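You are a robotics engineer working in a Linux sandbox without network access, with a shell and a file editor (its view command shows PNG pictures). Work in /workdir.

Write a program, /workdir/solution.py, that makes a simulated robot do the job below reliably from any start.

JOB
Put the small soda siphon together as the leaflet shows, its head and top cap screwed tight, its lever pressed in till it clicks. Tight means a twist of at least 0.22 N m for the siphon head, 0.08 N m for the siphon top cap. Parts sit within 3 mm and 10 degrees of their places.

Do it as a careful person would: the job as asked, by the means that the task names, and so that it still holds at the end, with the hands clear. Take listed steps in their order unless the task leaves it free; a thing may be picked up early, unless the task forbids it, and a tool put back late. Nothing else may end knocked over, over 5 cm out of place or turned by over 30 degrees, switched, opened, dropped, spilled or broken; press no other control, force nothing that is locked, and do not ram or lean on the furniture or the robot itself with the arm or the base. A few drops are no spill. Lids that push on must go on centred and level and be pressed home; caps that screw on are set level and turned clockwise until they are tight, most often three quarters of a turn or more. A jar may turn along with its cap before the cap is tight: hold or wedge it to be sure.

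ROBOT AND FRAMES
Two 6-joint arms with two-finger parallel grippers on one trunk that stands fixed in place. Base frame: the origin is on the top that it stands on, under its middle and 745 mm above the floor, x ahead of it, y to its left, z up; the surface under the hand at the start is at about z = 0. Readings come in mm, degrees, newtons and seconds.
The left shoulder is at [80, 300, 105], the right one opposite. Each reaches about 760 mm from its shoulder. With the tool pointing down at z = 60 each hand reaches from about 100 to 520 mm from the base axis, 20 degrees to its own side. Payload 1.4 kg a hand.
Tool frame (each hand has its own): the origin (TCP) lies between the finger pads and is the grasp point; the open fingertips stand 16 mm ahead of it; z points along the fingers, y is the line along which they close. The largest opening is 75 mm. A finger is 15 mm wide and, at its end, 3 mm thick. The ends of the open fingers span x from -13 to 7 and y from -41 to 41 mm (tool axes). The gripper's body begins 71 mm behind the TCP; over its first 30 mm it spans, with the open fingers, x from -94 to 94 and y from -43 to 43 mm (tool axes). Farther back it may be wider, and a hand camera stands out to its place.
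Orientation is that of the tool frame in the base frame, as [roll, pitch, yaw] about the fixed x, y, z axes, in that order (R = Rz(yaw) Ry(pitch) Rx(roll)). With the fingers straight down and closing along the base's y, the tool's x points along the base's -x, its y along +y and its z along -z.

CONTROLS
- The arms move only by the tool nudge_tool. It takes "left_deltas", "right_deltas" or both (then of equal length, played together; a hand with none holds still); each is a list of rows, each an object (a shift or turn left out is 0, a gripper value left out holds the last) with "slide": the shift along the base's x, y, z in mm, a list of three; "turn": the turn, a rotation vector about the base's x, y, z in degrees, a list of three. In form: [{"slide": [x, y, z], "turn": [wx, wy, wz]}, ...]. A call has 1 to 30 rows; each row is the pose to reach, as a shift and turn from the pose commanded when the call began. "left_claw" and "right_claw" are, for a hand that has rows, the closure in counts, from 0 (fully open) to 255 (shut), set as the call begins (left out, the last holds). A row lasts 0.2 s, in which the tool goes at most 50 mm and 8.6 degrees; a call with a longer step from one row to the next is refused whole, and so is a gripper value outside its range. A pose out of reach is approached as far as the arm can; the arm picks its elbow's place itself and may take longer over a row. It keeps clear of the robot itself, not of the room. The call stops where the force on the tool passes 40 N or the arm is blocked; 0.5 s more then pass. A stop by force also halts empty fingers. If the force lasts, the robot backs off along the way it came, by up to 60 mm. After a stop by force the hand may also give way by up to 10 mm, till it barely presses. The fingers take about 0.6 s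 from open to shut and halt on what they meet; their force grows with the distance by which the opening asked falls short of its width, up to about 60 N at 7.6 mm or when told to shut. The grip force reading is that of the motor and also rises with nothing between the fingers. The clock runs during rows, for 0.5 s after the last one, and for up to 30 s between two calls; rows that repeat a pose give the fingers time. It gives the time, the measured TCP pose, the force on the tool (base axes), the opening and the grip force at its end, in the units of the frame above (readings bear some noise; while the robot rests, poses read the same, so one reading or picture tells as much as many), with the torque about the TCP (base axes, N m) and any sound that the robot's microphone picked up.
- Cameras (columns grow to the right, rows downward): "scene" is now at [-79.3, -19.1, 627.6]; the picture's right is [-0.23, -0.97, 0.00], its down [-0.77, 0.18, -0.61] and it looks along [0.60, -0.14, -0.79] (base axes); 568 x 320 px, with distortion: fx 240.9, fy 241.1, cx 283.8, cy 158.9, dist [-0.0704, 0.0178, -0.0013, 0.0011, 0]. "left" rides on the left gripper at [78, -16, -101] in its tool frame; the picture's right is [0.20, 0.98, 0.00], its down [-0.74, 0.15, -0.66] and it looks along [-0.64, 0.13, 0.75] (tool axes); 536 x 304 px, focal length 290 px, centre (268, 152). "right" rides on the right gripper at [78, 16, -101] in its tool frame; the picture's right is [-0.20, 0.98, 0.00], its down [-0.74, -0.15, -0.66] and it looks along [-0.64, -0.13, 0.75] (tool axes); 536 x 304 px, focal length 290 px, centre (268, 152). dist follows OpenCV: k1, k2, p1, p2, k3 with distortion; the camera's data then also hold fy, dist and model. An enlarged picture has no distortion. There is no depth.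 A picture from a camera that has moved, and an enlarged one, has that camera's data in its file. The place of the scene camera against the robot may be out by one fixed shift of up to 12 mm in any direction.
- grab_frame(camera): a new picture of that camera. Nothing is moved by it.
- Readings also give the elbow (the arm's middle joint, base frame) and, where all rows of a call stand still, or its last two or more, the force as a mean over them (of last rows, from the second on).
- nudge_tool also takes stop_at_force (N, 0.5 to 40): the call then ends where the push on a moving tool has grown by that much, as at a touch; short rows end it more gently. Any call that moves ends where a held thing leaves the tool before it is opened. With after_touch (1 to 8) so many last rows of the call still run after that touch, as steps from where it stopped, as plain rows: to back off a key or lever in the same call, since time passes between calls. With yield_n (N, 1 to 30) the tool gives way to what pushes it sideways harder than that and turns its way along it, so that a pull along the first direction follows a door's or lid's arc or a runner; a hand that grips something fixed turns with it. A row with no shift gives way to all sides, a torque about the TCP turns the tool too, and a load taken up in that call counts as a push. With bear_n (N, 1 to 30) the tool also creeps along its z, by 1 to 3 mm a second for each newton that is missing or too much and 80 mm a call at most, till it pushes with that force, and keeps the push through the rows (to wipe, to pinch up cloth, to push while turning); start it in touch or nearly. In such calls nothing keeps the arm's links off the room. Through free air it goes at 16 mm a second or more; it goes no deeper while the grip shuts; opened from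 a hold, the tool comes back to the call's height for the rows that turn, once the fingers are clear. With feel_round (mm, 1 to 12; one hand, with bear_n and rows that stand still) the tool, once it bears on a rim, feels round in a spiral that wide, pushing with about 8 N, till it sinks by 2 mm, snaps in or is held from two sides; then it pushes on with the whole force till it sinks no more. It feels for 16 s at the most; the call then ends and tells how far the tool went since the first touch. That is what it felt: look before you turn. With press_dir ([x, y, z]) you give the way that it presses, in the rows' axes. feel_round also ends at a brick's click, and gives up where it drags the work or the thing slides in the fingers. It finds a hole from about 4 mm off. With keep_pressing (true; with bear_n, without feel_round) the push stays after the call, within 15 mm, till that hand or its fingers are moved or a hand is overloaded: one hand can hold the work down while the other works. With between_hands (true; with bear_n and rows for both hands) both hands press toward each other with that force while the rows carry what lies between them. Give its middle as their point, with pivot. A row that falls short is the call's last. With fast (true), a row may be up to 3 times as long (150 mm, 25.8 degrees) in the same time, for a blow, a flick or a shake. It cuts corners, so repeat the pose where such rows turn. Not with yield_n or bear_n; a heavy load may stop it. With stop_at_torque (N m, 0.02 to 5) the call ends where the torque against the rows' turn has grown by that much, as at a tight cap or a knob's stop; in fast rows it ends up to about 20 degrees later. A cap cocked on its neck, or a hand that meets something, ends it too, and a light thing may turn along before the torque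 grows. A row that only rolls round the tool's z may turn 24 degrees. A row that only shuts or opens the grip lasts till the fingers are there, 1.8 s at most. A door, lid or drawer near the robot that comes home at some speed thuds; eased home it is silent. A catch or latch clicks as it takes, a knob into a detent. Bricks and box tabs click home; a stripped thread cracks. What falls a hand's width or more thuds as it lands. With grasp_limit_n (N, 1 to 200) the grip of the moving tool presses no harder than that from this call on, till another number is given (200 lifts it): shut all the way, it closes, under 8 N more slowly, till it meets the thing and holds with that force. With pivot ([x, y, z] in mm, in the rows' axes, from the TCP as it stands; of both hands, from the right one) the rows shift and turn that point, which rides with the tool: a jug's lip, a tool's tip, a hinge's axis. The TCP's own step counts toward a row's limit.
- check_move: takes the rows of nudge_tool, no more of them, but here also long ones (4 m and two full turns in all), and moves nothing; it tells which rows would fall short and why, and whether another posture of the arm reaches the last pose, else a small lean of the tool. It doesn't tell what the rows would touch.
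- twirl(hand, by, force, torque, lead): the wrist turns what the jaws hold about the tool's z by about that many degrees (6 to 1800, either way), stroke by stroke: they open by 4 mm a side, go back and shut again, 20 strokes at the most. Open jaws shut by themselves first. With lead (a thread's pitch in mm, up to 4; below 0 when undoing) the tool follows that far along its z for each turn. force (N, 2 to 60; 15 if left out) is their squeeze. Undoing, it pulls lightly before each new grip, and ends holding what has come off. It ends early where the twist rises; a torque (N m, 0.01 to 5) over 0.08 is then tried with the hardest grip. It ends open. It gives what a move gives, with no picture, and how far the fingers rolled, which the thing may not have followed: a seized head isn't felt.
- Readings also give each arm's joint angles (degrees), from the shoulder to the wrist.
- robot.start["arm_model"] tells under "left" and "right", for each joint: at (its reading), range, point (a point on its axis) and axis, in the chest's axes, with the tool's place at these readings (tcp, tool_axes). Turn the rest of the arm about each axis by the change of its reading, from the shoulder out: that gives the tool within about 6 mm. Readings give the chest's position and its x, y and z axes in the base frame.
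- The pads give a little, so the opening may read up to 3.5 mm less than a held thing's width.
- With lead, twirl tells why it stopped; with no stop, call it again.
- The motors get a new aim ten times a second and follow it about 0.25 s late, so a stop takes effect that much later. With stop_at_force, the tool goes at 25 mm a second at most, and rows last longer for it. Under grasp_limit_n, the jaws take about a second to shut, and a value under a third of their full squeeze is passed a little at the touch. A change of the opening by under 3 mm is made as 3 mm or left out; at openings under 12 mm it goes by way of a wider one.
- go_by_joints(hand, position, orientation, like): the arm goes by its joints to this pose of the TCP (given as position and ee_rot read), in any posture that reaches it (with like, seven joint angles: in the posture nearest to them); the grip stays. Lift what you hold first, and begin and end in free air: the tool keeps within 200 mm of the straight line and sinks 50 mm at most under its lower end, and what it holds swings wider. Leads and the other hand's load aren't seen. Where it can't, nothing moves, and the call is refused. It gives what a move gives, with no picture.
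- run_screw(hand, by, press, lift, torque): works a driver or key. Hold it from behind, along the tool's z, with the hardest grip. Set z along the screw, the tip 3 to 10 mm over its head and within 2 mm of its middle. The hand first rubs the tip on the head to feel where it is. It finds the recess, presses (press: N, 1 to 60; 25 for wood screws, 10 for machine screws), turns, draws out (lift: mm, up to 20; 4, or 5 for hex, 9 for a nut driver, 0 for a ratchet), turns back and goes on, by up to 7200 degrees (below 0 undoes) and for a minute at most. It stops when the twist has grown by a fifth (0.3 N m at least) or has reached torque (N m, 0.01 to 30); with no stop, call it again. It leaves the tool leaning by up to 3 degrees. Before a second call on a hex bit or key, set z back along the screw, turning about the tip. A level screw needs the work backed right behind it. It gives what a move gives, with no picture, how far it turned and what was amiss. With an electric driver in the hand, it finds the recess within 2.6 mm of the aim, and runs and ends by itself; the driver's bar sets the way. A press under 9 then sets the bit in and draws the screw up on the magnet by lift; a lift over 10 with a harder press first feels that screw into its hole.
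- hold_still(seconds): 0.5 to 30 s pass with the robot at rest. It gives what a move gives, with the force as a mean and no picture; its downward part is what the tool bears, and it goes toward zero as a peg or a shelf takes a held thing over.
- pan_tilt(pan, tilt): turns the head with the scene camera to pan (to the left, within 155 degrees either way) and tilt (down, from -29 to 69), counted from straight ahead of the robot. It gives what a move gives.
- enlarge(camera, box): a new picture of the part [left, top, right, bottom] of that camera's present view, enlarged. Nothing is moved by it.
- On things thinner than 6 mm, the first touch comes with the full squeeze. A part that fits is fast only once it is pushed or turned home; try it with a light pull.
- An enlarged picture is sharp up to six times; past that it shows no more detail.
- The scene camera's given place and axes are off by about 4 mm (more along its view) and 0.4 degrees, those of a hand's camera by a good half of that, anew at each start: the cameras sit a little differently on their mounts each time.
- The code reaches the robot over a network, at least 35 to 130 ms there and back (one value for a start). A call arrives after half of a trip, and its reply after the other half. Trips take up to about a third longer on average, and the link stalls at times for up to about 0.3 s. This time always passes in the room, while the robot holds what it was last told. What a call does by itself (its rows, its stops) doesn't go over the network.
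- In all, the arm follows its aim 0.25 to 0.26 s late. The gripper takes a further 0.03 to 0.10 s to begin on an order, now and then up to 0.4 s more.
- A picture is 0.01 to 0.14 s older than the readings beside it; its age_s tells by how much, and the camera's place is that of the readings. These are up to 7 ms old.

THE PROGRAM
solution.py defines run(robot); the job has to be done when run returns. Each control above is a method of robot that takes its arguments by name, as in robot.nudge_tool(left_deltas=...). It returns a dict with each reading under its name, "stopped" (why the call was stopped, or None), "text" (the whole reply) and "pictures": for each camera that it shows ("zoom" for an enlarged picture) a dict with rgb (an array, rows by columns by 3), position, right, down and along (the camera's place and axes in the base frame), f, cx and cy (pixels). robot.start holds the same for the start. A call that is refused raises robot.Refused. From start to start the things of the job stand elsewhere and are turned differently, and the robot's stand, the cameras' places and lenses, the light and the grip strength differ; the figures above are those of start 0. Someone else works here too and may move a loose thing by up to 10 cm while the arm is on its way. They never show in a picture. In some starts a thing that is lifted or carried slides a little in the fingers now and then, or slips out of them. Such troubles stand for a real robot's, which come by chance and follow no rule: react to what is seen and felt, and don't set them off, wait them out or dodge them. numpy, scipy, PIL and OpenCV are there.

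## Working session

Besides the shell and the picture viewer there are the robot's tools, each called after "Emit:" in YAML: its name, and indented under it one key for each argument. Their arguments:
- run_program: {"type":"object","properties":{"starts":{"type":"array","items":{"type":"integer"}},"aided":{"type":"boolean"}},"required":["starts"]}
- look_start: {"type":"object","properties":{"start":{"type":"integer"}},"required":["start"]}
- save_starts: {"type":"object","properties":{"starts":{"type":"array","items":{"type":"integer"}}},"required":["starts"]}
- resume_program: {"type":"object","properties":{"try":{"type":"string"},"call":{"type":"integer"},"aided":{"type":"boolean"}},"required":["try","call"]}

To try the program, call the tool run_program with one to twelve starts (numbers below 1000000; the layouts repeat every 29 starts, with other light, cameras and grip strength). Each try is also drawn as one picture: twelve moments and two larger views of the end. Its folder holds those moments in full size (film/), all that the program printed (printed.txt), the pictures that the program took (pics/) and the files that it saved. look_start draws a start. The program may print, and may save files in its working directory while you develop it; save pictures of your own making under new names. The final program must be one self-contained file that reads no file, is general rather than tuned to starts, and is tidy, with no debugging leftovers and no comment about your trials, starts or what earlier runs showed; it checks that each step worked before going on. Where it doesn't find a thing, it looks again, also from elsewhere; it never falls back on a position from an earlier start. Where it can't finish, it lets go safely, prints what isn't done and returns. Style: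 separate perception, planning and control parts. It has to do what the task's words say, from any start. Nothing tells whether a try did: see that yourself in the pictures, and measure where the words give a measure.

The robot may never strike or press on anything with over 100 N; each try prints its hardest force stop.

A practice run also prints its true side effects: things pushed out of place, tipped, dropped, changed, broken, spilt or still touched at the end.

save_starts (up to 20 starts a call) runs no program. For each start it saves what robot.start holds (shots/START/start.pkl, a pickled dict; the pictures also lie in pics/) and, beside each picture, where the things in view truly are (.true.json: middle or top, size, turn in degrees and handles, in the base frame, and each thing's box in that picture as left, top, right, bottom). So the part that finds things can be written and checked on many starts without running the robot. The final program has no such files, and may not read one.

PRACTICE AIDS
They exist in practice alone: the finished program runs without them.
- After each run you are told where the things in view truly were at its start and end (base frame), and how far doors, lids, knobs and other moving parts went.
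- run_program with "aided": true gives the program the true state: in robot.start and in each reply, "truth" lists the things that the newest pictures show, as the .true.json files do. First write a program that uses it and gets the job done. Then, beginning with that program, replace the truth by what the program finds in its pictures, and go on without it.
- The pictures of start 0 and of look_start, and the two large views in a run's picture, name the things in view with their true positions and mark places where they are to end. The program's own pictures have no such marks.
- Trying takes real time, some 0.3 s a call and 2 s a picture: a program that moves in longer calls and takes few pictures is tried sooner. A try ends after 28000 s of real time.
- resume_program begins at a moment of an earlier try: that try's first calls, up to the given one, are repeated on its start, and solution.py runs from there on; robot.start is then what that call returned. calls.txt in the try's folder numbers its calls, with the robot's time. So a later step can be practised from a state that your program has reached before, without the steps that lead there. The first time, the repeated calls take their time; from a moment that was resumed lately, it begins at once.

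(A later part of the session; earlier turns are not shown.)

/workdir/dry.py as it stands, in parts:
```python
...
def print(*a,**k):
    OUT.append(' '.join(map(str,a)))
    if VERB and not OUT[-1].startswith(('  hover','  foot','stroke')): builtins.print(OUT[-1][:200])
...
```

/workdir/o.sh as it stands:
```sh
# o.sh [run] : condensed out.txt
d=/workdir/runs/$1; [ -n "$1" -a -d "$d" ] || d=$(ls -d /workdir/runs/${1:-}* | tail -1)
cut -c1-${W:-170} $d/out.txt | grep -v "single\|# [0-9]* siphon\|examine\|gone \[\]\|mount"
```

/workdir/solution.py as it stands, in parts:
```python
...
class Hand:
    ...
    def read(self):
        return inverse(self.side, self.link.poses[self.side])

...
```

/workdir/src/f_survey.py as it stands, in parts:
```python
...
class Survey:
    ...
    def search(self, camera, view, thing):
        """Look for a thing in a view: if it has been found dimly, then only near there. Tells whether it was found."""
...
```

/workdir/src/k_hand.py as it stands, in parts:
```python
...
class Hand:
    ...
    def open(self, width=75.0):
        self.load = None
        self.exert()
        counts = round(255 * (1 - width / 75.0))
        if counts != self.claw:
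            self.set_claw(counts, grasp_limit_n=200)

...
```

Emit:
run_program:
  starts: [135,136,137,138,139,140,141,142,143,144,145,146]

```text
start 135: the program ran to its end; ended at 1156 s after 815 calls; force stops 0; side effects: none; picture: runs/085_start135/film.png
truly, at the start (base frame, mm): small siphon bottle middle [412.0, 40.0, 93.0], turned -171.0 degrees; neck seal middle [288.0, 285.0, 6.0], turned -92.0 degrees; dip tube middle [433.0, 312.0, 100.0], turned -159.0 degrees; valve plunger middle [47.0, 129.0, 19.0], turned -36.0 degrees; siphon head middle [538.0, 408.0, 13.0], turned -111.0 degrees; siphon lever middle [255.0, 227.0, 7.0], turned -85.0 degrees; siphon top cap middle [325.0, -51.0, 14.0], turned 160.0 degrees; tube stand middle [434.0, 313.0, 25.0], turned -159.0 degrees; bicarbonate box middle [166.0, -407.0, 85.0], turned -145.0 degrees; siphon leaflet middle [719.0, 250.0, 133.0], turned -133.0 degrees
truly, at the end (base frame, mm): small siphon bottle middle [421.0, 41.0, 93.0], turned 14.0 degrees; valve plunger middle [421.0, 40.0, 224.0], turned 160.0 degrees; valve spring middle [421.0, 40.0, 231.0], turned 157.0 degrees; siphon head middle [406.0, 53.0, 202.0], turned -38.0 degrees; siphon lever middle [442.0, 25.0, 225.0], turned -37.0 degrees; siphon top cap middle [421.0, 41.0, 238.0], turned 176.0 degrees
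  STOPPED 521 right hand out of reach, approached as far as the arm can: row 6 (row 6: the arm would meet the 
Trouble: the right hand was stopped: right hand out of reach, approached as far as the arm can: row 6 (row 6: 
The siphon is put together.

start 136: the program ran to its end; ended at 1049 s after 736 calls; force stops 0; side effects: none; picture: runs/085_start136/film.png
truly, at the start (base frame, mm): small siphon bottle middle [273.0, 159.0, 93.0], turned -41.0 degrees; neck seal middle [410.0, -53.0, 6.0], turned 22.0 degrees; dip tube middle [402.0, 305.0, 100.0], turned -102.0 degrees; valve plunger middle [270.0, -241.0, 19.0], turned 26.0 degrees; valve spring middle [464.0, 130.0, 8.0], turned 53.0 degrees; siphon head middle [404.0, 56.0, 13.0], turned 100.0 degrees; siphon lever middle [431.0, -164.0, 7.0], turned -79.0 degrees; siphon top cap middle [482.0, -80.0, 14.0], turned 104.0 degrees; tube stand middle [403.0, 306.0, 25.0], turned -102.0 degrees; siphon leaflet middle [572.0, 466.0, 133.0], turned -89.0 degrees; bicarbonate box middle [655.0, -470.0, 85.0], turned -100.0 degrees
truly, at the end (base frame, mm): small siphon bottle middle [252.0, -10.0, 93.0], turned 162.0 degrees; dip tube middle [252.0, -10.0, 113.0], turned 51.0 degrees; siphon head middle [262.0, 6.0, 202.0], turned -123.0 degrees; siphon lever middle [237.0, -32.0, 225.0], turned -123.0 degrees; siphon top cap middle [252.0, -10.0, 238.0], turned 129.0 degrees
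The siphon is put together.

start 137: the program ran to its end; ended at 1028 s after 714 calls; force stops 0; side effects: none; picture: runs/085_start137/film.png
truly, at the start (base frame, mm): small siphon bottle middle [324.0, 60.0, 93.0], turned -26.0 degrees; neck seal middle [468.0, 97.0, 6.0], turned -73.0 degrees; dip tube middle [360.0, 367.0, 100.0], turned -112.0 degrees; valve plunger middle [333.0, 138.0, 19.0], turned -95.0 degrees; siphon head middle [186.0, 458.0, 13.0], turned -55.0 degrees; siphon lever middle [353.0, -161.0, 7.0], turned 124.0 degrees; siphon top cap middle [358.0, 208.0, 14.0], turned 174.0 degrees; tube stand middle [360.0, 367.0, 25.0], turned -112.0 degrees; siphon leaflet middle [595.0, 441.0, 133.0], turned -99.0 degrees; bicarbonate box middle [655.0, -370.0, 85.0], turned -100.0 degrees
truly, at the end (base frame, mm): small siphon bottle middle [323.0, 60.0, 93.0], turned -34.0 degrees; siphon head middle [340.0, 49.0, 202.0], turned 146.0 degrees; siphon lever middle [301.0, 75.0, 225.0], turned 146.0 degrees; siphon top cap middle [323.0, 60.0, 238.0], turned 152.0 degrees
The siphon is put together.

start 138: the program ran to its end; ended at 1046 s after 731 calls; force stops 0; side effects: none; picture: runs/085_start138/film.png
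truly, at the start (base frame, mm): small siphon bottle middle [258.0, 44.0, 93.0], turned 41.0 degrees; neck seal middle [586.0, 244.0, 6.0], turned -163.0 degrees; dip tube middle [422.0, 163.0, 100.0], turned -140.0 degrees; valve plunger middle [335.0, 111.0, 19.0], turned -24.0 degrees; valve spring middle [120.0, 129.0, 8.0], turned 164.0 degrees; siphon head middle [328.0, 276.0, 13.0], turned 138.0 degrees; siphon lever middle [114.0, 9.0, 7.0], turned 72.0 degrees; siphon top cap middle [208.0, 164.0, 14.0], turned 69.0 degrees; tube stand middle [422.0, 163.0, 25.0], turned -140.0 degrees; bicarbonate box middle [166.0, -477.0, 85.0], turned -145.0 degrees; siphon leaflet middle [811.0, 195.0, 133.0], turned -134.0 degrees
truly, at the end (base frame, mm): small siphon bottle middle [263.0, 45.0, 93.0], turned 135.0 degrees; neck seal middle [263.0, 45.0, 184.0], turned -120.0 degrees; siphon head middle [277.0, 31.0, 202.0], turned 134.0 degrees; siphon lever middle [245.0, 64.0, 225.0], turned 134.0 degrees; siphon top cap middle [263.0, 45.0, 238.0], turned 76.0 degrees
Trouble: the seal is not where it was
The siphon is put together.

start 139: the program ran to its end; ended at 1288 s after 900 calls; force stops 0; side effects: none; picture: runs/085_start139/film.png
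truly, at the start (base frame, mm): small siphon bottle middle [200.0, 196.0, 93.0], turned -138.0 degrees; neck seal middle [261.0, 348.0, 6.0], turned 164.0 degrees; dip tube middle [207.0, 557.0, 100.0], turned -56.0 degrees; valve plunger middle [-14.0, 274.0, 19.0], turned 176.0 degrees; siphon head middle [-39.0, 611.0, 13.0], turned -57.0 degrees; siphon lever middle [243.0, 39.0, 7.0], turned -21.0 degrees; siphon top cap middle [365.0, 68.0, 14.0], turned -12.0 degrees; bicarbonate box middle [505.0, -220.0, 85.0], turned -100.0 degrees; siphon leaflet middle [424.0, 621.0, 133.0], turned -87.0 degrees; tube stand middle [207.0, 557.0, 25.0], turned -56.0 degrees
truly, at the end (base frame, mm): small siphon bottle middle [300.0, -43.0, 93.0], turned -166.0 degrees; siphon head middle [286.0, -57.0, 202.0], turned 44.0 degrees; siphon lever middle [319.0, -25.0, 225.0], turned 44.0 degrees; siphon top cap middle [300.0, -43.0, 238.0], turned -17.0 degrees
Trouble: the lever is not where it was
The siphon is put together.

start 140: the program ran to its end; ended at 1063 s after 765 calls; force stops 0; side effects: none; picture: runs/085_start140/film.png
truly, at the start (base frame, mm): small siphon bottle middle [344.0, -41.0, 93.0], turned -79.0 degrees; neck seal middle [243.0, 87.0, 6.0], turned 143.0 degrees; dip tube middle [455.0, -111.0, 100.0], turned -173.0 degrees; valve plunger middle [384.0, -121.0, 19.0], turned -107.0 degrees; siphon head middle [422.0, 65.0, 13.0], turned 79.0 degrees; siphon lever middle [277.0, 32.0, 7.0], turned -167.0 degrees; siphon top cap middle [148.0, -111.0, 14.0], turned 95.0 degrees; tube stand middle [455.0, -111.0, 25.0], turned -173.0 degrees; siphon leaflet middle [743.0, -301.0, 133.0], turned -180.0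 degrees
truly, at the end (base frame, mm): small siphon bottle middle [338.0, -47.0, 93.0], turned 100.0 degrees; siphon head middle [350.0, -32.0, 202.0], turned -127.0 degrees; siphon lever middle [322.0, -68.0, 225.0], turned -127.0 degrees; siphon top cap middle [338.0, -47.0, 238.0], turned 135.0 degrees
The siphon is put together.

start 141: the program ran to its end; ended at 1206 s after 847 calls; force stops 0; side effects: none; picture: runs/085_start141/film.png
truly, at the start (base frame, mm): small siphon bottle middle [409.0, 18.0, 93.0], turned -104.0 degrees; neck seal middle [350.0, -102.0, 6.0], turned -158.0 degrees; dip tube middle [301.0, 168.0, 100.0], turned -77.0 degrees; valve plunger middle [173.0, -74.0, 19.0], turned -165.0 degrees; valve spring middle [413.0, -191.0, 8.0], turned -129.0 degrees; siphon head middle [376.0, 323.0, 13.0], turned 71.0 degrees; siphon lever middle [236.0, -154.0, 7.0], turned 15.0 degrees; siphon top cap middle [553.0, -313.0, 14.0], turned 151.0 degrees; tube stand middle [301.0, 168.0, 25.0], turned -77.0 degrees; siphon leaflet middle [616.0, 265.0, 133.0], turned -91.0 degrees; bicarbonate box middle [655.0, -570.0, 85.0], turned -100.0 degrees
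truly, at the end (base frame, mm): small siphon bottle middle [320.0, 18.0, 93.0], turned -98.0 degrees; siphon head middle [308.0, 4.0, 202.0], turned 50.0 degrees; siphon lever middle [337.0, 39.0, 225.0], turned 50.0 degrees; siphon top cap middle [320.0, 18.0, 238.0], turned -168.0 degrees
The siphon is put together.

start 142: the program ran to its end; ended at 1157 s after 772 calls; force stops 0; side effects: none; picture: runs/085_start142/film.png
truly, at the start (base frame, mm): small siphon bottle middle [240.0, -13.0, 93.0], turned 113.0 degrees; neck seal middle [396.0, -48.0, 6.0], turned 126.0 degrees; dip tube middle [336.0, 180.0, 100.0], turned -152.0 degrees; valve plunger middle [237.0, 97.0, 19.0], turned -83.0 degrees; siphon head middle [185.0, 249.0, 13.0], turned -126.0 degrees; siphon lever middle [227.0, -125.0, 7.0], turned 129.0 degrees; siphon top cap middle [142.0, -104.0, 14.0], turned 135.0 degrees; tube stand middle [336.0, 180.0, 25.0], turned -152.0 degrees; bicarbonate box middle [131.0, -513.0, 85.0], turned -145.0 degrees; siphon leaflet middle [700.0, 153.0, 133.0], turned -135.0 degrees
truly, at the end (base frame, mm): small siphon bottle middle [230.0, -15.0, 93.0], turned 37.0 degrees; valve spring middle [230.0, -15.0, 231.0], turned -144.0 degrees; siphon head middle [220.0, -32.0, 202.0], turned 59.0 degrees; siphon lever middle [244.0, 8.0, 225.0], turned 59.0 degrees; siphon top cap middle [230.0, -15.0, 238.0], turned 68.0 degrees
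  STOPPED 171 stopped in row 6 (right hand): the held thing left the tool; the commanded pose is now the measu
Trouble: the right hand was stopped: stopped in row 6 (right hand): the held thing left the tool; the commande
The siphon is put together.

start 143: the program ran to its end; ended at 1245 s after 838 calls; force stops 0; side effects: none; picture: runs/085_start143/film.png
truly, at the start (base frame, mm): small siphon bottle middle [18.0, 543.0, 93.0], turned -30.0 degrees; dip tube middle [231.0, 565.0, 100.0], turned -102.0 degrees; valve plunger middle [-12.0, 292.0, 19.0], turned 95.0 degrees; valve spring middle [228.0, 143.0, 8.0], turned -40.0 degrees; siphon head middle [198.0, 436.0, 13.0], turned 134.0 degrees; siphon lever middle [242.0, 206.0, 7.0], turned -37.0 degrees; siphon top cap middle [154.0, 218.0, 14.0], turned -70.0 degrees; bicarbonate box middle [505.0, -220.0, 85.0], turned -100.0 degrees; tube stand middle [231.0, 564.0, 25.0], turned -102.0 degrees; siphon leaflet middle [433.0, 685.0, 133.0], turned -89.0 degrees
truly, at the end (base frame, mm): small siphon bottle middle [299.0, -1.0, 93.0], turned -178.0 degrees; siphon head middle [291.0, -19.0, 202.0], turned 68.0 degrees; siphon lever middle [308.0, 23.0, 225.0], turned 68.0 degrees; siphon top cap middle [299.0, -1.0, 238.0], turned -146.0 degrees
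The siphon is put together.

start 144: the program ran to its end; ended at 1127 s after 769 calls; force stops 0; side effects: none; picture: runs/085_start144/film.png
truly, at the start (base frame, mm): small siphon bottle middle [300.0, -47.0, 93.0], turned 64.0 degrees; neck seal middle [246.0, 70.0, 6.0], turned -71.0 degrees; dip tube middle [392.0, 293.0, 100.0], turned -107.0 degrees; valve plunger middle [64.0, -139.0, 19.0], turned 133.0 degrees; valve spring middle [107.0, 52.0, 8.0], turned -12.0 degrees; siphon head middle [345.0, 99.0, 13.0], turned -55.0 degrees; siphon lever middle [198.0, 31.0, 7.0], turned 143.0 degrees; siphon top cap middle [307.0, -183.0, 14.0], turned 71.0 degrees; tube stand middle [392.0, 293.0, 25.0], turned -107.0 degrees; bicarbonate box middle [131.0, -513.0, 85.0], turned -145.0 degrees; siphon leaflet middle [716.0, 141.0, 133.0], turned -142.0 degrees
truly, at the end (base frame, mm): small siphon bottle middle [285.0, -56.0, 93.0], turned 148.0 degrees; siphon head middle [297.0, -72.0, 202.0], turned 127.0 degrees; siphon lever middle [270.0, -35.0, 225.0], turned 127.0 degrees; siphon top cap middle [285.0, -56.0, 238.0], turned 103.0 degrees
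The siphon is put together.

start 145: the program ran to its end; ended at 1086 s after 768 calls; force stops 0; side effects: none; picture: runs/085_start145/film.png
truly, at the start (base frame, mm): small siphon bottle middle [331.0, 57.0, 93.0], turned 171.0 degrees; neck seal middle [259.0, 216.0, 6.0], turned -167.0 degrees; dip tube middle [496.0, -14.0, 100.0], turned -170.0 degrees; valve plunger middle [358.0, -58.0, 19.0], turned -108.0 degrees; valve spring middle [438.0, -229.0, 8.0], turned 137.0 degrees; siphon head middle [396.0, -142.0, 13.0], turned -134.0 degrees; siphon lever middle [205.0, -148.0, 7.0], turned -41.0 degrees; siphon top cap middle [224.0, -15.0, 14.0], turned 165.0 degrees; tube stand middle [496.0, -14.0, 25.0], turned -170.0 degrees; siphon leaflet middle [755.0, -280.0, 133.0], turned -178.0 degrees
truly, at the end (base frame, mm): small siphon bottle middle [332.0, 52.0, 93.0], turned -37.0 degrees; valve plunger middle [332.0, 51.0, 224.0], turned 47.0 degrees; valve spring middle [332.0, 51.0, 231.0], turned 166.0 degrees; siphon head middle [318.0, 64.0, 202.0], turned -42.0 degrees; siphon lever middle [352.0, 34.0, 225.0], turned -41.0 degrees; siphon top cap middle [332.0, 52.0, 238.0], turned -168.0 degrees
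The siphon is put together.

start 146: the program ran to its end; ended at 1131 s after 780 calls; force stops 0; side effects: none; picture: runs/085_start146/film.png
truly, at the start (base frame, mm): small siphon bottle middle [364.0, 47.0, 93.0], turned 119.0 degrees; neck seal middle [264.0, 236.0, 6.0], turned 165.0 degrees; dip tube middle [538.0, 289.0, 100.0], turned -151.0 degrees; valve plunger middle [452.0, 220.0, 19.0], turned 121.0 degrees; valve spring middle [410.0, 189.0, 8.0], turned 52.0 degrees; siphon head middle [404.0, 478.0, 13.0], turned 156.0 degrees; siphon lever middle [178.0, -65.0, 7.0], turned 13.0 degrees; siphon top cap middle [109.0, 50.0, 14.0], turned -165.0 degrees; tube stand middle [538.0, 289.0, 25.0], turned -151.0 degrees; bicarbonate box middle [202.0, -442.0, 85.0], turned -145.0 degrees; siphon leaflet middle [784.0, 206.0, 133.0], turned -140.0 degrees
truly, at the end (base frame, mm): small siphon bottle middle [361.0, 46.0, 93.0], turned 23.0 degrees; valve plunger middle [361.0, 45.0, 224.0], turned -2.0 degrees; valve spring middle [361.0, 46.0, 231.0], turned 27.0 degrees; siphon head middle [347.0, 59.0, 202.0], turned -41.0 degrees; siphon lever middle [381.0, 28.0, 225.0], turned -41.0 degrees; siphon top cap middle [361.0, 46.0, 238.0], turned -85.0 degrees
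Trouble: the seal is not where it was
The siphon is put together.
```

```bash
cd /workdir; python3 - <<'EOF'
import glob,re,numpy as np
n=0;big=[];low=[]
for f in sorted(glob.glob('runs/085_*/out.txt')):
    step=0
    for l in open(f):
        m=re.match(r'===== STEP (\d+)',l)
        if m: step=int(m[1])
        m=re.search(r'# (\d+) sight (\w+) ([\d.]+) n(\d+) \[(.*?)\] axis \[(.*?)\]',l)
        if m and m[2]=='bottle' and step>=2:
            a=np.array(m[6].split(),float); n+=1
            if np.hypot(*a)>1.5 or float(m[3])<0.48: big.append((f[5:-8],step,m[1],m[3],m[4],a))
print(n,len(big))
for b in big: print(b)
EOF
grep -c "FAR" runs/085_*/out.txt | tr '\n' ' '; grep -h "seated.*None" runs/085_*/out.txt; W=260 sh o.sh 085_start135 | grep -B8 -A12 "STOPPED"
```

```text
225 5
('085_start136', 5, '81', '0.70', '284', array([-2.47,  0.81]))
('085_start138', 4, '68', '0.68', '250', array([-0.41,  1.48]))
('085_start142', 4, '68', '0.68', '197', array([-0.45,  1.48]))
('085_start144', 2, '22', '0.74', '96', array([ 3.26, -1.88]))
('085_start144', 5, '76', '0.57', '290', array([-1.89,  1.24]))
runs/085_start135/out.txt:0 runs/085_start136/out.txt:1 runs/085_start137/out.txt:0 runs/085_start138/out.txt:0 runs/085_start139/out.txt:0 runs/085_start140/out.txt:0 runs/085_start141/out.txt:0 runs/085_start142/out.txt:1 runs/085_start143/out.txt:0 runs/085_start144/out.txt:2 runs/085_start145/out.txt:0 runs/085_start146/out.txt:0 press 18 foot [ -2.42   1.29 213.24] t728.2 left p [433.91  27.61 230.76] lag [-1.34  0.19 -7.34] E [ -0.78   0.73 -16.88   0.03] F [-1.9  2.2 12. ] M [-0.05 -0.05 -0.08] w 12.8 50.3 None {'heard': 'snap'}
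  # 144 seated lever 0.74 n76 [418.    40.2  218.69] axis [-0.35  0.36]
seated lever (array([-0.12, -0.28,  0.69]), array([-0.35,  0.36]))
===== STEP 8 put the spring in place: call 512 clock 738.4 real 864 cpu 119
  # 145 sight spring 0.69 n279 [133.62 129.86  -0.27] axis [ 0.01 -0.1 ]
approach spring right 21 merit 43 lean 47 [ 75.96  13.16 125.35  -3.67  -9.86  -7.6 ]
  # 146 sight spring 0.58 n366 [132.75 129.91   0.22] axis [-0.31  1.7 ]
  # 147 sight spring 0.62 n364 [131.31 129.8   -0.63] axis [-0.57  1.54]
  STOPPED 521 right hand out of reach, approached as far as the arm can: row 6 (row 6: the arm would meet the robot's body; short by 5.0 mm and 5.0 degrees)
Trouble: the right hand was stopped: right hand out of reach, approached as far as the arm can: row 6 (row 6: the arm would meet the robot's body; short by 5.0 mm and 5.0 degrees)
  gone ['spring']
  # 153 sight spring 0.66 n206 [132.86 130.21  -0.24] axis [ 0.59 -0.47]
  # 154 sight spring 0.65 n305 [133.35 130.09  -0.39] axis [ 0.09 -0.4 ]
approach spring right 21 merit 42 lean 47 [ 69.03  19.49 114.36  12.86 -34.6  -37.92]
  # 155 sight spring 0.57 n374 [133.45 130.01  -0.03] axis [-0.53  1.11]
  # 156 sight spring 0.57 n365 [132.56 129.48  -0.38] axis [-0.88  0.87]
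at grasp t776.2 right p [135.49 123.02  20.14] lag [-0.66  1.15  0.34] E [ 0.5  -0.55  0.28  0.13] F [-0.6 -2.2  0.5] M [ 0.04 -0.01 -0.02] w 34.7 0.1 None {}
lifted t781.0 right p [135.43 124.39  41.52] lag [-0.56  1.38 -3.68] E [ 0.79 -1.69  1.84  0.13] F [-0.2  0.  -1.5] M [ 0.07 -0.05  0.01] w 11.2 16.7 None {}
  # 157 inspect spring 0.56 n304 [131.78 130.87  21.32] axis [0.35 0.6 ]
   in hand change [-0.4  -0.91  0.3 ] [-0.37 -0.1  -0.08]
  # 158 inspect spring 0.65 n305 [413.64  44.64 259.41] axis [-0.1  -0.19]
```

```bash
cd /workdir && cat runs/08[0-5]_*/out.txt runs/07[89]_*/out.txt | grep SOUND | awk '{$2=""; print}' | sort | uniq -c; cat tw.py | head -30; python3 tw.py cap 2>&1 | tail -14 | cut -c1-200
```

```text
     61 SOUND  snap
import glob,re,numpy as np,sys
np.set_printoptions(precision=2,suppress=True,linewidth=220)
part=sys.argv[1]
for f in sorted(glob.glob('runs/07[01268]*/out.txt')):
    L=[l for l in open(f) if l.startswith('stroke '+part) and '[]' not in l]
    rows=[]
    for l in L:
        m=re.match(r'stroke \w+ h ([\d.]+) turn (-?\d+) \[([^\]]*)\]',l)
        if not m: continue
        v=np.array(m.group(3).split(),float).reshape(-1,4)
        rows.append((float(m.group(1)),v[:,0].mean(),v[:,0].max(),len(v)))
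    if rows: print(f.split('/')[1][:12].ljust(12),' '.join(f'{int(round(100*r[1])):2d}'+('*' if r[2]>(0.19 if part=='cap' else 0.25) else ' ') for r in rows[:30]))
076_start58   3   2   2   4   6   2   3   7   6   5   3  11* 29* 28*
076_start59   5   9   4   3   6   6  10   8   9   5   7  13* 29* 34*
076_start60   7   9   7   8   5   8   8   6   8   8   9   9   9  24* 24* 26*
078_start74   2   4   1   6   4   4   5   1   3   4   3   6  16* 14  15  17* 14  16  16  10  16  15  15  16  17* 14  18* 18* 16  17*
078_start75   7   7   8   5   6   5   9   5   9   7   6   8   6  16* 27* 32*
078_start76   4   5   2   2   0   5   3   3   6   3   2  11* 25* 23*
078_start77   4   4   4   5   3   4   6   6   5   4   5   4   4  14  28* 25* 27*
078_start78   8   7   7   7   3   4   5   1   5   7   4   6  11  10  13  13  16  10  14  11  14  14  10  15  16  20* 18* 14  20* 19 
078_start79   8   8   9   8   7   6   7   8   8  10   8  14* 28* 38*
078_start80   7   6   8   9   7   8   4   8   7   7   7  13* 28* 19 
078_start82   9  12  12  11   8  12  11  12  10  11  12  18* 33* 27*
078_start83   5   3   2   1  -1   4   2   1   0   0   0   2  18* 24* 25*
078_start84   5   4   6   6   6   6   6   6   5   9   6   6  15* 28* 27*
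078_start86   7   5   7   3   4   7   5   9   5   7   8  17* 34* 33*
```

```bash
cd /workdir && sed -i "s#runs/07\[01268\]\*#runs/08[0-9]*#" tw.py && python3 tw.py cap 2>&1 | cut -c1-200; grep -n "'cap', 34" bak/src_07*/c_parts.py | cut -c1-200
```

```text
080_start87   6   6   6   8   4   6   6   5   7   6   6   7  33* 27* 21*
080_start88   5   2   2   6   3   5   3   2   0  -2  -1  11* 26* 25*
080_start89   6   5   8   4   5   3   4   4   5   3   2   5   4  17* 22* 24*
080_start90  10  10  11   9   9   8   8   7   5   6   8   9  15* 18* 20*
080_start91   7   7  10   8   6   8   7   4   7   4   6   7  16* 28* 29*
080_start93   6   2   6   5   4   6   5   6   5   4   7   6   5  17* 21* 22*
080_start94   3   5   6   6   6   4   4   7   8   4   6   6  25* 26* 28*
080_start95   9   6   6   6  10   4   5   9  10   8   9   8   7  19  20* 29*
080_start96   7   3   6   5   2   8   6   2   4   4   1   4  11  23* 28*
080_start97  11  10   9   8   9  11   6   8   4   7   8  14* 36* 30*
080_start98   5   4   7   9   4   7   7   6   8   7   8   8  15* 25* 23*
081_start100 11  12  11  10  11  14  11  12  12  10   9   9  27* 28* 25*
081_start101  8   8   7   7   8   4   6   7   5   2   7  10* 37* 35*
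081_start102  2   6   8   9   6   8   7   5   8   7   4   8  24* 21* 24*
081_start103  8   9   6   7   8   4   2   7   8   4   7   5   3  18* 34* 28*
081_start104  5   3   4   6   2   5   4   4   3   3   2   5   5  18* 21* 21*
081_start105  2   5   3   4   6   2   3   5   4   7   6   2  14* 21* 19 
081_start106  6   5   7   8   4   5   4   3   6   4   2   4  14* 27* 28*
081_start107 11   8   8   9  10   9   9   8   9  10   7   8  34* 27* 31*
081_start108  8   7   9   6   6   6   8   8   5   6   5   7  20* 21* 22*
081_start109  8   8   6   7   9   5   7   7   8   8   6  15* 32* 29*
081_start92   4   5   7   5   4   7   5   6   8   5   5   8* 29* 31*
081_start99   7   7  12   9   7   7   6   8   7   9   7   6  14* 32* 30*
082_start110  6   8   8   8   6   6   6   4   6   5   5   7  22* 25* 20*
082_start111  9  11   8  10  11   7  10  10  10   9   7  11* 21* 19 
082_start112  6   9   5   6   7   8   6   8   8   6   3  20* 28* 23*
082_start113 10  11  10  10   9  10  10  12  12   7   8   9  15* 39* 32*
082_start115  7   5   6   6   6   6   8   7   8   8   7  18* 27* 30*
082_start116  8   6   6  10   8   8   9   9   8   8   9  11  45* 39* 41*
082_start117  6   6   6   5   2   3   3   1   1   2  -2   4  21* 18* 18*
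082_start118 10   7   8   9   8  11   6  11  13  14  12   8  12  23* 28* 30*
082_start119  1   2   4   3   5   5   5   5   6   5   2   4  10* 20* 22*
082_start120  9   7   4   6   5   6   8   6   5   8   6  10  11* 28* 25*
082_start121  2   3   2   2   3   3   3   3   2   5   1   6  26* 26* 22*
082_start122  7   7   6   5   8   6   6   6   7   4   9   7   6  15* 21* 26*
084_start123 10  10   8   8  10  10   8  12  10   9   8  12  29* 35* 33*
084_start125  3   4   7   2   6   7   6   2   4   4   7   2  12* 29* 33*
085_start135  3   3   5   4   3   6   6   4   6   5   6   6  11* 19  30*
085_start136  4   6   7   6   9   8   7   6   6   5   6  13* 30* 30*
085_start137  6   4   4   3   4   3   3   5   5   5   3   6  26* 23* 25*
085_start138  7   6   7   6   7   6   8   7   5   6   4  10* 34* 31*
085_start139 10  11  12  12  13  11  11   8  10   8   9  12  45* 36* 45*
085_start140  7   5   8   9   6   8   8   8   9   8  10  16* 38* 39*
085_start141  1   4   2   5   5   2   0   3   4   2   1   4  34* 31* 25*
085_start142  7   6   8   7   7   8   7   8   7   5   8   5  16* 29* 29*
085_start143  5   6   6   8   7   6   6   6   6   6   9  10  31* 26* 33*
085_start144  7   7   9  10  10  10   9  11  10  10  12  15  35* 33*
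085_start145  5   6   6   7   8   6   6   8   7   7   7   9  25* 22* 25*
085_start146  9  10  10   6   7   7  11   9   5   9   7   8  33* 27* 20*
bak/src_070/c_parts.py:140:    Part('cap', 34, (0, 0, 21), (-1, 0, 7), 20, (38, 44, 52), seat=224, gates=(243, 231.5), release=228.5, pitch=1.5, firm=0.19, opening=50),
bak/src_070/c_parts.py:153:    Part('cap', 34, (0, 0, 10), (-1, 0, 9), 20, opening=46, steepest=180),
bak/src_072/c_parts.py:140:    Part('cap', 34, (0, 0, 21), (-1, 0, 7), 20, (38, 44, 52), seat=224, gates=(243, 231.5), release=228.5, pitch=1.5, firm=0.19, opening=50),
bak/src_072/c_parts.py:153:    Part('cap', 34, (0, 0, 10), (-1, 0, 9), 20, opening=46, steepest=180),
bak/src_076/c_parts.py:140:    Part('cap', 34, (0, 0, 21), (-1, 0, 7), 20, (38, 44, 52), seat=224, gates=(243, 231.5), release=228.5, pitch=1.5, firm=0.19, opening=50),
bak/src_076/c_parts.py:153:    Part('cap', 34, (0, 0, 10), (-1, 0, 9), 20, opening=46, steepest=180),
bak/src_077/c_parts.py:140:    Part('cap', 34, (0, 0, 21), (-1, 0, 7), 20, (38, 44, 52), seat=224, gates=(243, 231.5), release=228.5, pitch=1.5, firm=0.19, opening=50),
bak/src_077/c_parts.py:153:    Part('cap', 34, (0, 0, 10), (-1, 0, 9), 20, opening=46, steepest=180),
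```

```bash
cd /workdir && cp -r src bak/src_086 && awk 'length>120 && !/# dev$/' src/[a-w]_*.py | head; cat final.sh; sh final.sh; wc solution.py; python3 -c "import ast;ast.parse(open('solution.py').read())"; grep -n "# dev\|truth\|open(" solution.py | head -20
```

```text
cd /workdir && cat src/[a-w]_*.py | grep -v '  # dev$' > solution.py && python3 -c "import ast;ast.parse(open('solution.py').read())"
  3311  19681 167067 solution.py
2441:    def open(self, width=75.0):
2450:        self.open(width)
2537:                hand.open()
2567:            hand.open()
2593:            hand.open(grasp.part.opening)
2608:        hand.open(part.opening)
2616:            hand.open(part.opening)
2644:            hand.open(thing.part.opening)
2658:        hand.open(part.opening)
2714:        hand.open()
2732:            hand.open()
2795:            watcher.open()
2907:        hand.open(self.part.opening)
2935:        hand.open(self.part.opening)
2948:        self.hand.open(self.part.opening)
2976:        hand.open(part.opening)
3114:            self.hands[side].open()
```

Emit:
run_program:
  starts: [147,148,149,150,151,152,153,154,155,156,157,158]

```text
start 147: the program ran to its end; ended at 1048 s after 734 calls; force stops 0; side effects: none; picture: runs/086_start147/film.png
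truly, at the start (base frame, mm): small siphon bottle middle [200.0, 26.0, 93.0], turned -77.0 degrees; neck seal middle [355.0, 370.0, 6.0], turned 173.0 degrees; dip tube middle [390.0, 261.0, 100.0], turned -54.0 degrees; valve plunger middle [315.0, -205.0, 19.0], turned 25.0 degrees; valve spring middle [357.0, -39.0, 8.0], turned 14.0 degrees; siphon head middle [233.0, 130.0, 13.0], turned 17.0 degrees; siphon lever middle [455.0, -92.0, 7.0], turned 84.0 degrees; siphon top cap middle [484.0, -216.0, 14.0], turned 53.0 degrees; tube stand middle [390.0, 261.0, 25.0], turned -54.0 degrees; bicarbonate box middle [655.0, -470.0, 85.0], turned -100.0 degrees; siphon leaflet middle [595.0, 448.0, 133.0], turned -93.0 degrees
truly, at the end (base frame, mm): small siphon bottle middle [202.0, 24.0, 93.0], turned -78.0 degrees; valve plunger middle [202.0, 25.0, 224.0], turned 26.0 degrees; valve spring middle [202.0, 23.0, 231.0], turned 36.0 degrees; siphon head middle [193.0, 7.0, 202.0], turned 63.0 degrees; siphon lever middle [214.0, 48.0, 225.0], turned 63.0 degrees; siphon top cap middle [202.0, 24.0, 238.0], turned 111.0 degrees
Trouble: the left hand was stopped: stopped in row 6 (left hand): the held thing left the tool; the commanded pose is now the measured one
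The siphon is put together.

start 148: the program ran to its end; ended at 1015 s after 711 calls; force stops 0; side effects: none; picture: runs/086_start148/film.png
truly, at the start (base frame, mm): small siphon bottle middle [108.0, -132.0, 93.0], turned 127.0 degrees; neck seal middle [374.0, 27.0, 6.0], turned 121.0 degrees; dip tube middle [330.0, 127.0, 100.0], turned -85.0 degrees; valve plunger middle [141.0, -236.0, 19.0], turned -140.0 degrees; siphon head middle [199.0, 248.0, 13.0], turned -7.0 degrees; siphon lever middle [487.0, -218.0, 7.0], turned 26.0 degrees; siphon top cap middle [252.0, -361.0, 14.0], turned -132.0 degrees; siphon leaflet middle [557.0, 363.0, 133.0], turned -95.0 degrees; tube stand middle [330.0, 127.0, 25.0], turned -85.0 degrees; bicarbonate box middle [605.0, -520.0, 85.0], turned -100.0 degrees
truly, at the end (base frame, mm): small siphon bottle middle [242.0, -19.0, 93.0], turned 149.0 degrees; valve plunger middle [242.0, -19.0, 224.0], turned -49.0 degrees; siphon head middle [226.0, -30.0, 202.0], turned 35.0 degrees; siphon lever middle [264.0, -4.0, 225.0], turned 35.0 degrees; siphon top cap middle [242.0, -19.0, 238.0], turned -13.0 degrees
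The siphon is put together.

start 149: the program ran to its end; ended at 1126 s after 781 calls; force stops 0; side effects: none; picture: runs/086_start149/film.png
truly, at the start (base frame, mm): small siphon bottle middle [398.0, 102.0, 93.0], turned -142.0 degrees; neck seal middle [269.0, 227.0, 6.0], turned 7.0 degrees; dip tube middle [354.0, 214.0, 100.0], turned -89.0 degrees; valve plunger middle [239.0, -321.0, 19.0], turned 56.0 degrees; valve spring middle [490.0, -188.0, 8.0], turned 49.0 degrees; siphon head middle [170.0, 158.0, 13.0], turned 104.0 degrees; siphon lever middle [279.0, -166.0, 7.0], turned 132.0 degrees; siphon top cap middle [347.0, -316.0, 14.0], turned -4.0 degrees; tube stand middle [354.0, 214.0, 25.0], turned -89.0 degrees; siphon leaflet middle [568.0, 384.0, 133.0], turned -95.0 degrees; bicarbonate box middle [605.0, -520.0, 85.0], turned -100.0 degrees
truly, at the end (base frame, mm): small siphon bottle middle [313.0, 2.0, 93.0], turned -73.0 degrees; valve spring middle [314.0, 2.0, 231.0], turned 82.0 degrees; siphon head middle [326.0, -13.0, 202.0], turned 130.0 degrees; siphon lever middle [296.0, 22.0, 225.0], turned 131.0 degrees; siphon top cap middle [313.0, 2.0, 238.0], turned 69.0 degrees
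Trouble: the right hand was stopped: stopped in row 4 (right hand): the held thing left the tool; the commanded pose is now the measured one
The siphon is put together.

start 150: the program ran to its end; ended at 1204 s after 830 calls; force stops 0; side effects: none; picture: runs/086_start150/film.png
truly, at the start (base frame, mm): small siphon bottle middle [169.0, 5.0, 93.0], turned -61.0 degrees; neck seal middle [322.0, 168.0, 6.0], turned 125.0 degrees; dip tube middle [414.0, 214.0, 100.0], turned -134.0 degrees; valve plunger middle [486.0, 60.0, 19.0], turned 80.0 degrees; siphon head middle [530.0, 236.0, 13.0], turned 139.0 degrees; siphon top cap middle [156.0, -136.0, 14.0], turned -74.0 degrees; tube stand middle [414.0, 214.0, 25.0], turned -134.0 degrees; bicarbonate box middle [166.0, -477.0, 85.0], turned -145.0 degrees; siphon leaflet middle [740.0, 160.0, 133.0], turned -130.0 degrees
truly, at the end (base frame, mm): small siphon bottle middle [352.0, -63.0, 93.0], turned 133.0 degrees; neck seal middle [351.0, -63.0, 184.0], turned -109.0 degrees; dip tube middle [352.0, -64.0, 113.0], turned -6.0 degrees; valve spring middle [352.0, -64.0, 231.0], turned -162.0 degrees; siphon head middle [365.0, -49.0, 202.0], turned -133.0 degrees; siphon lever middle [333.0, -82.0, 225.0], turned -133.0 degrees; siphon top cap middle [352.0, -63.0, 238.0], turned -31.0 degrees
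Trouble: the seal is not where it was
The siphon is put together.

start 151: the program ran to its end; ended at 1264 s after 876 calls; force stops 0; side effects: none; picture: runs/086_start151/film.png
truly, at the start (base frame, mm): small siphon bottle middle [151.0, -130.0, 93.0], turned -81.0 degrees; neck seal middle [411.0, -178.0, 6.0], turned -106.0 degrees; dip tube middle [599.0, 18.0, 100.0], turned -166.0 degrees; valve plunger middle [236.0, 26.0, 19.0], turned 125.0 degrees; siphon head middle [393.0, 83.0, 15.0], turned -18.0 degrees; siphon lever middle [308.0, -4.0, 7.0], turned 167.0 degrees; siphon top cap middle [348.0, -144.0, 14.0], turned 90.0 degrees; siphon leaflet middle [727.0, -274.0, 133.0], turned 179.0 degrees; tube stand middle [599.0, 18.0, 25.0], turned -166.0 degrees
truly, at the end (base frame, mm): small siphon bottle middle [260.0, 98.0, 93.0], turned 150.0 degrees; dip tube middle [260.0, 98.0, 113.0], turned 9.0 degrees; siphon head middle [268.0, 116.0, 202.0], turned -114.0 degrees; siphon lever middle [250.0, 74.0, 225.0], turned -113.0 degrees; siphon top cap middle [260.0, 98.0, 238.0], turned 118.0 degrees
Trouble: the lever is not where it was
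The siphon is put together.

start 152: the program ran to its end; ended at 1054 s after 694 calls; force stops 0; side effects: none; picture: runs/086_start152/film.png
truly, at the start (base frame, mm): small siphon bottle middle [246.0, 1.0, 93.0], turned -82.0 degrees; neck seal middle [450.0, 348.0, 6.0], turned 110.0 degrees; dip tube middle [382.0, 203.0, 100.0], turned -102.0 degrees; valve plunger middle [185.0, 119.0, 19.0], turned 19.0 degrees; valve spring middle [224.0, -98.0, 8.0], turned -52.0 degrees; siphon head middle [240.0, 308.0, 13.0], turned 0.0 degrees; siphon lever middle [33.0, -181.0, 7.0], turned -145.0 degrees; siphon top cap middle [282.0, 130.0, 14.0], turned 159.0 degrees; tube stand middle [382.0, 203.0, 25.0], turned -102.0 degrees; siphon leaflet middle [655.0, 146.0, 133.0], turned -136.0 degrees; bicarbonate box middle [95.0, -477.0, 85.0], turned -145.0 degrees
truly, at the end (base frame, mm): small siphon bottle middle [239.0, 0.0, 93.0], turned -84.0 degrees; neck seal middle [238.0, 0.0, 184.0], turned 150.0 degrees; dip tube middle [239.0, 0.0, 113.0], turned -147.0 degrees; siphon head middle [222.0, -9.0, 202.0], turned 27.0 degrees; siphon lever middle [263.0, 12.0, 225.0], turned 27.0 degrees; siphon top cap middle [239.0, 0.0, 238.0], turned 120.0 degrees
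Trouble: the seal is not where it was
The siphon is put together.

start 153: the program ran to its end; ended at 1058 s after 739 calls; force stops 0; side effects: none; picture: runs/086_start153/film.png
truly, at the start (base frame, mm): small siphon bottle middle [295.0, 97.0, 93.0], turned 96.0 degrees; neck seal middle [389.0, 161.0, 6.0], turned -148.0 degrees; dip tube middle [480.0, 331.0, 100.0], turned -122.0 degrees; valve plunger middle [202.0, 11.0, 19.0], turned 123.0 degrees; valve spring middle [435.0, 96.0, 8.0], turned -92.0 degrees; siphon lever middle [293.0, 222.0, 7.0], turned 125.0 degrees; siphon top cap middle [190.0, -95.0, 14.0], turned 103.0 degrees; tube stand middle [480.0, 331.0, 25.0], turned -122.0 degrees; bicarbonate box middle [166.0, -407.0, 85.0], turned -145.0 degrees; siphon leaflet middle [746.0, 254.0, 133.0], turned -140.0 degrees
truly, at the end (base frame, mm): small siphon bottle middle [295.0, 99.0, 93.0], turned 84.0 degrees; dip tube middle [296.0, 99.0, 113.0], turned 176.0 degrees; siphon head middle [311.0, 87.0, 202.0], turned 144.0 degrees; siphon lever middle [274.0, 114.0, 225.0], turned 144.0 degrees; siphon top cap middle [295.0, 99.0, 238.0], turned 123.0 degrees
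The siphon is put together.

start 154: the program ran to its end; ended at 1189 s after 791 calls; force stops 0; side effects: none; picture: runs/086_start154/film.png
truly, at the start (base frame, mm): small siphon bottle middle [394.0, -171.0, 93.0], turned 25.0 degrees; neck seal middle [308.0, 256.0, 6.0], turned -13.0 degrees; dip tube middle [400.0, 276.0, 100.0], turned -121.0 degrees; valve plunger middle [209.0, 181.0, 19.0], turned 4.0 degrees; siphon head middle [357.0, 441.0, 13.0], turned -47.0 degrees; siphon lever middle [299.0, -68.0, 7.0], turned 11.0 degrees; siphon top cap middle [402.0, 71.0, 14.0], turned 75.0 degrees; tube stand middle [400.0, 276.0, 25.0], turned -121.0 degrees; siphon leaflet middle [611.0, 387.0, 133.0], turned -85.0 degrees; bicarbonate box middle [655.0, -470.0, 85.0], turned -100.0 degrees
truly, at the end (base frame, mm): small siphon bottle middle [283.0, 31.0, 93.0], turned -16.0 degrees; siphon head middle [279.0, 12.0, 202.0], turned 77.0 degrees; siphon lever middle [288.0, 57.0, 225.0], turned 78.0 degrees; siphon top cap middle [283.0, 31.0, 238.0], turned 75.0 degrees
The siphon is put together.

start 155: the program ran to its end; ended at 1069 s after 739 calls; force stops 0; side effects: none; picture: runs/086_start155/film.png
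truly, at the start (base frame, mm): small siphon bottle middle [130.0, -74.0, 93.0], turned -75.0 degrees; neck seal middle [157.0, 166.0, 6.0], turned 84.0 degrees; dip tube middle [335.0, 155.0, 100.0], turned -76.0 degrees; valve plunger middle [185.0, -246.0, 19.0], turned 142.0 degrees; valve spring middle [385.0, -234.0, 8.0], turned 156.0 degrees; siphon head middle [241.0, 282.0, 13.0], turned 96.0 degrees; siphon lever middle [252.0, -229.0, 7.0], turned 139.0 degrees; siphon top cap middle [432.0, 24.0, 14.0], turned -142.0 degrees; tube stand middle [335.0, 154.0, 25.0], turned -76.0 degrees; siphon leaflet middle [521.0, 444.0, 133.0], turned -86.0 degrees; bicarbonate box middle [555.0, -470.0, 85.0], turned -100.0 degrees
truly, at the end (base frame, mm): small siphon bottle middle [296.0, 2.0, 93.0], turned 122.0 degrees; siphon head middle [307.0, 18.0, 202.0], turned -125.0 degrees; siphon lever middle [281.0, -20.0, 225.0], turned -125.0 degrees; siphon top cap middle [296.0, 2.0, 238.0], turned -162.0 degrees
The siphon is put together.

start 156: the program ran to its end; ended at 1200 s after 766 calls; force stops 0; side effects: none; picture: runs/086_start156/film.png
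truly, at the start (base frame, mm): small siphon bottle middle [452.0, 345.0, 93.0], turned -132.0 degrees; neck seal middle [284.0, 91.0, 6.0], turned -60.0 degrees; dip tube middle [419.0, 220.0, 100.0], turned -134.0 degrees; valve plunger middle [172.0, -33.0, 19.0], turned -84.0 degrees; siphon head middle [339.0, -9.0, 13.0], turned -18.0 degrees; siphon lever middle [177.0, 72.0, 7.0], turned 139.0 degrees; siphon top cap middle [46.0, 150.0, 14.0], turned 135.0 degrees; tube stand middle [419.0, 220.0, 25.0], turned -134.0 degrees; bicarbonate box middle [95.0, -477.0, 85.0], turned -145.0 degrees; siphon leaflet middle [684.0, 248.0, 133.0], turned -135.0 degrees
truly, at the end (base frame, mm): small siphon bottle middle [379.0, 96.0, 93.0], turned -64.0 degrees; dip tube middle [379.0, 95.0, 113.0], turned -57.0 degrees; siphon head middle [395.0, 86.0, 202.0], turned 150.0 degrees; siphon lever middle [356.0, 109.0, 225.0], turned 150.0 degrees; siphon top cap middle [379.0, 96.0, 238.0], turned 82.0 degrees
The siphon is put together.

start 157: the program ran to its end; ended at 1190 s after 831 calls; force stops 0; side effects: none; picture: runs/086_start157/film.png
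truly, at the start (base frame, mm): small siphon bottle middle [280.0, 384.0, 93.0], turned 123.0 degrees; neck seal middle [376.0, 67.0, 6.0], turned 14.0 degrees; dip tube middle [537.0, 310.0, 100.0], turned -121.0 degrees; valve plunger middle [282.0, 219.0, 19.0], turned 159.0 degrees; siphon head middle [607.0, 422.0, 13.0], turned -70.0 degrees; siphon lever middle [273.0, 68.0, 7.0], turned -103.0 degrees; siphon top cap middle [234.0, -116.0, 14.0], turned 80.0 degrees; bicarbonate box middle [166.0, -407.0, 85.0], turned -145.0 degrees
truly, at the end (base frame, mm): small siphon bottle middle [330.0, -48.0, 93.0], turned -145.0 degrees; valve plunger middle [330.0, -47.0, 224.0], turned -33.0 degrees; siphon head middle [317.0, -33.0, 202.0], turned -50.0 degrees; siphon lever middle [347.0, -68.0, 225.0], turned -50.0 degrees; siphon top cap middle [330.0, -48.0, 238.0], turned 47.0 degrees
Trouble: the seal is not where it was
The siphon is put together.

start 158: the program ran to its end; ended at 1077 s after 764 calls; force stops 0; side effects: none; picture: runs/086_start158/film.png
truly, at the start (base frame, mm): small siphon bottle middle [365.0, -246.0, 93.0], turned -51.0 degrees; neck seal middle [491.0, 67.0, 6.0], turned 74.0 degrees; dip tube middle [364.0, 227.0, 100.0], turned -57.0 degrees; valve plunger middle [404.0, 90.0, 19.0], turned -30.0 degrees; valve spring middle [226.0, 236.0, 8.0], turned -55.0 degrees; siphon head middle [275.0, 354.0, 13.0], turned 107.0 degrees; siphon lever middle [501.0, -61.0, 7.0], turned 110.0 degrees; siphon top cap middle [238.0, 44.0, 14.0], turned 61.0 degrees; tube stand middle [364.0, 227.0, 25.0], turned -57.0 degrees; siphon leaflet middle [576.0, 434.0, 133.0], turned -95.0 degrees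; bicarbonate box middle [655.0, -470.0, 85.0], turned -100.0 degrees
truly, at the end (base frame, mm): small siphon bottle middle [350.0, -56.0, 93.0], turned 71.0 degrees; neck seal middle [350.0, -56.0, 184.0], turned 175.0 degrees; siphon head middle [364.0, -69.0, 202.0], turned 137.0 degrees; siphon lever middle [331.0, -37.0, 225.0], turned 136.0 degrees; siphon top cap middle [350.0, -56.0, 238.0], turned 50.0 degrees
Trouble: the seal is not where it was
The siphon is put together.
```

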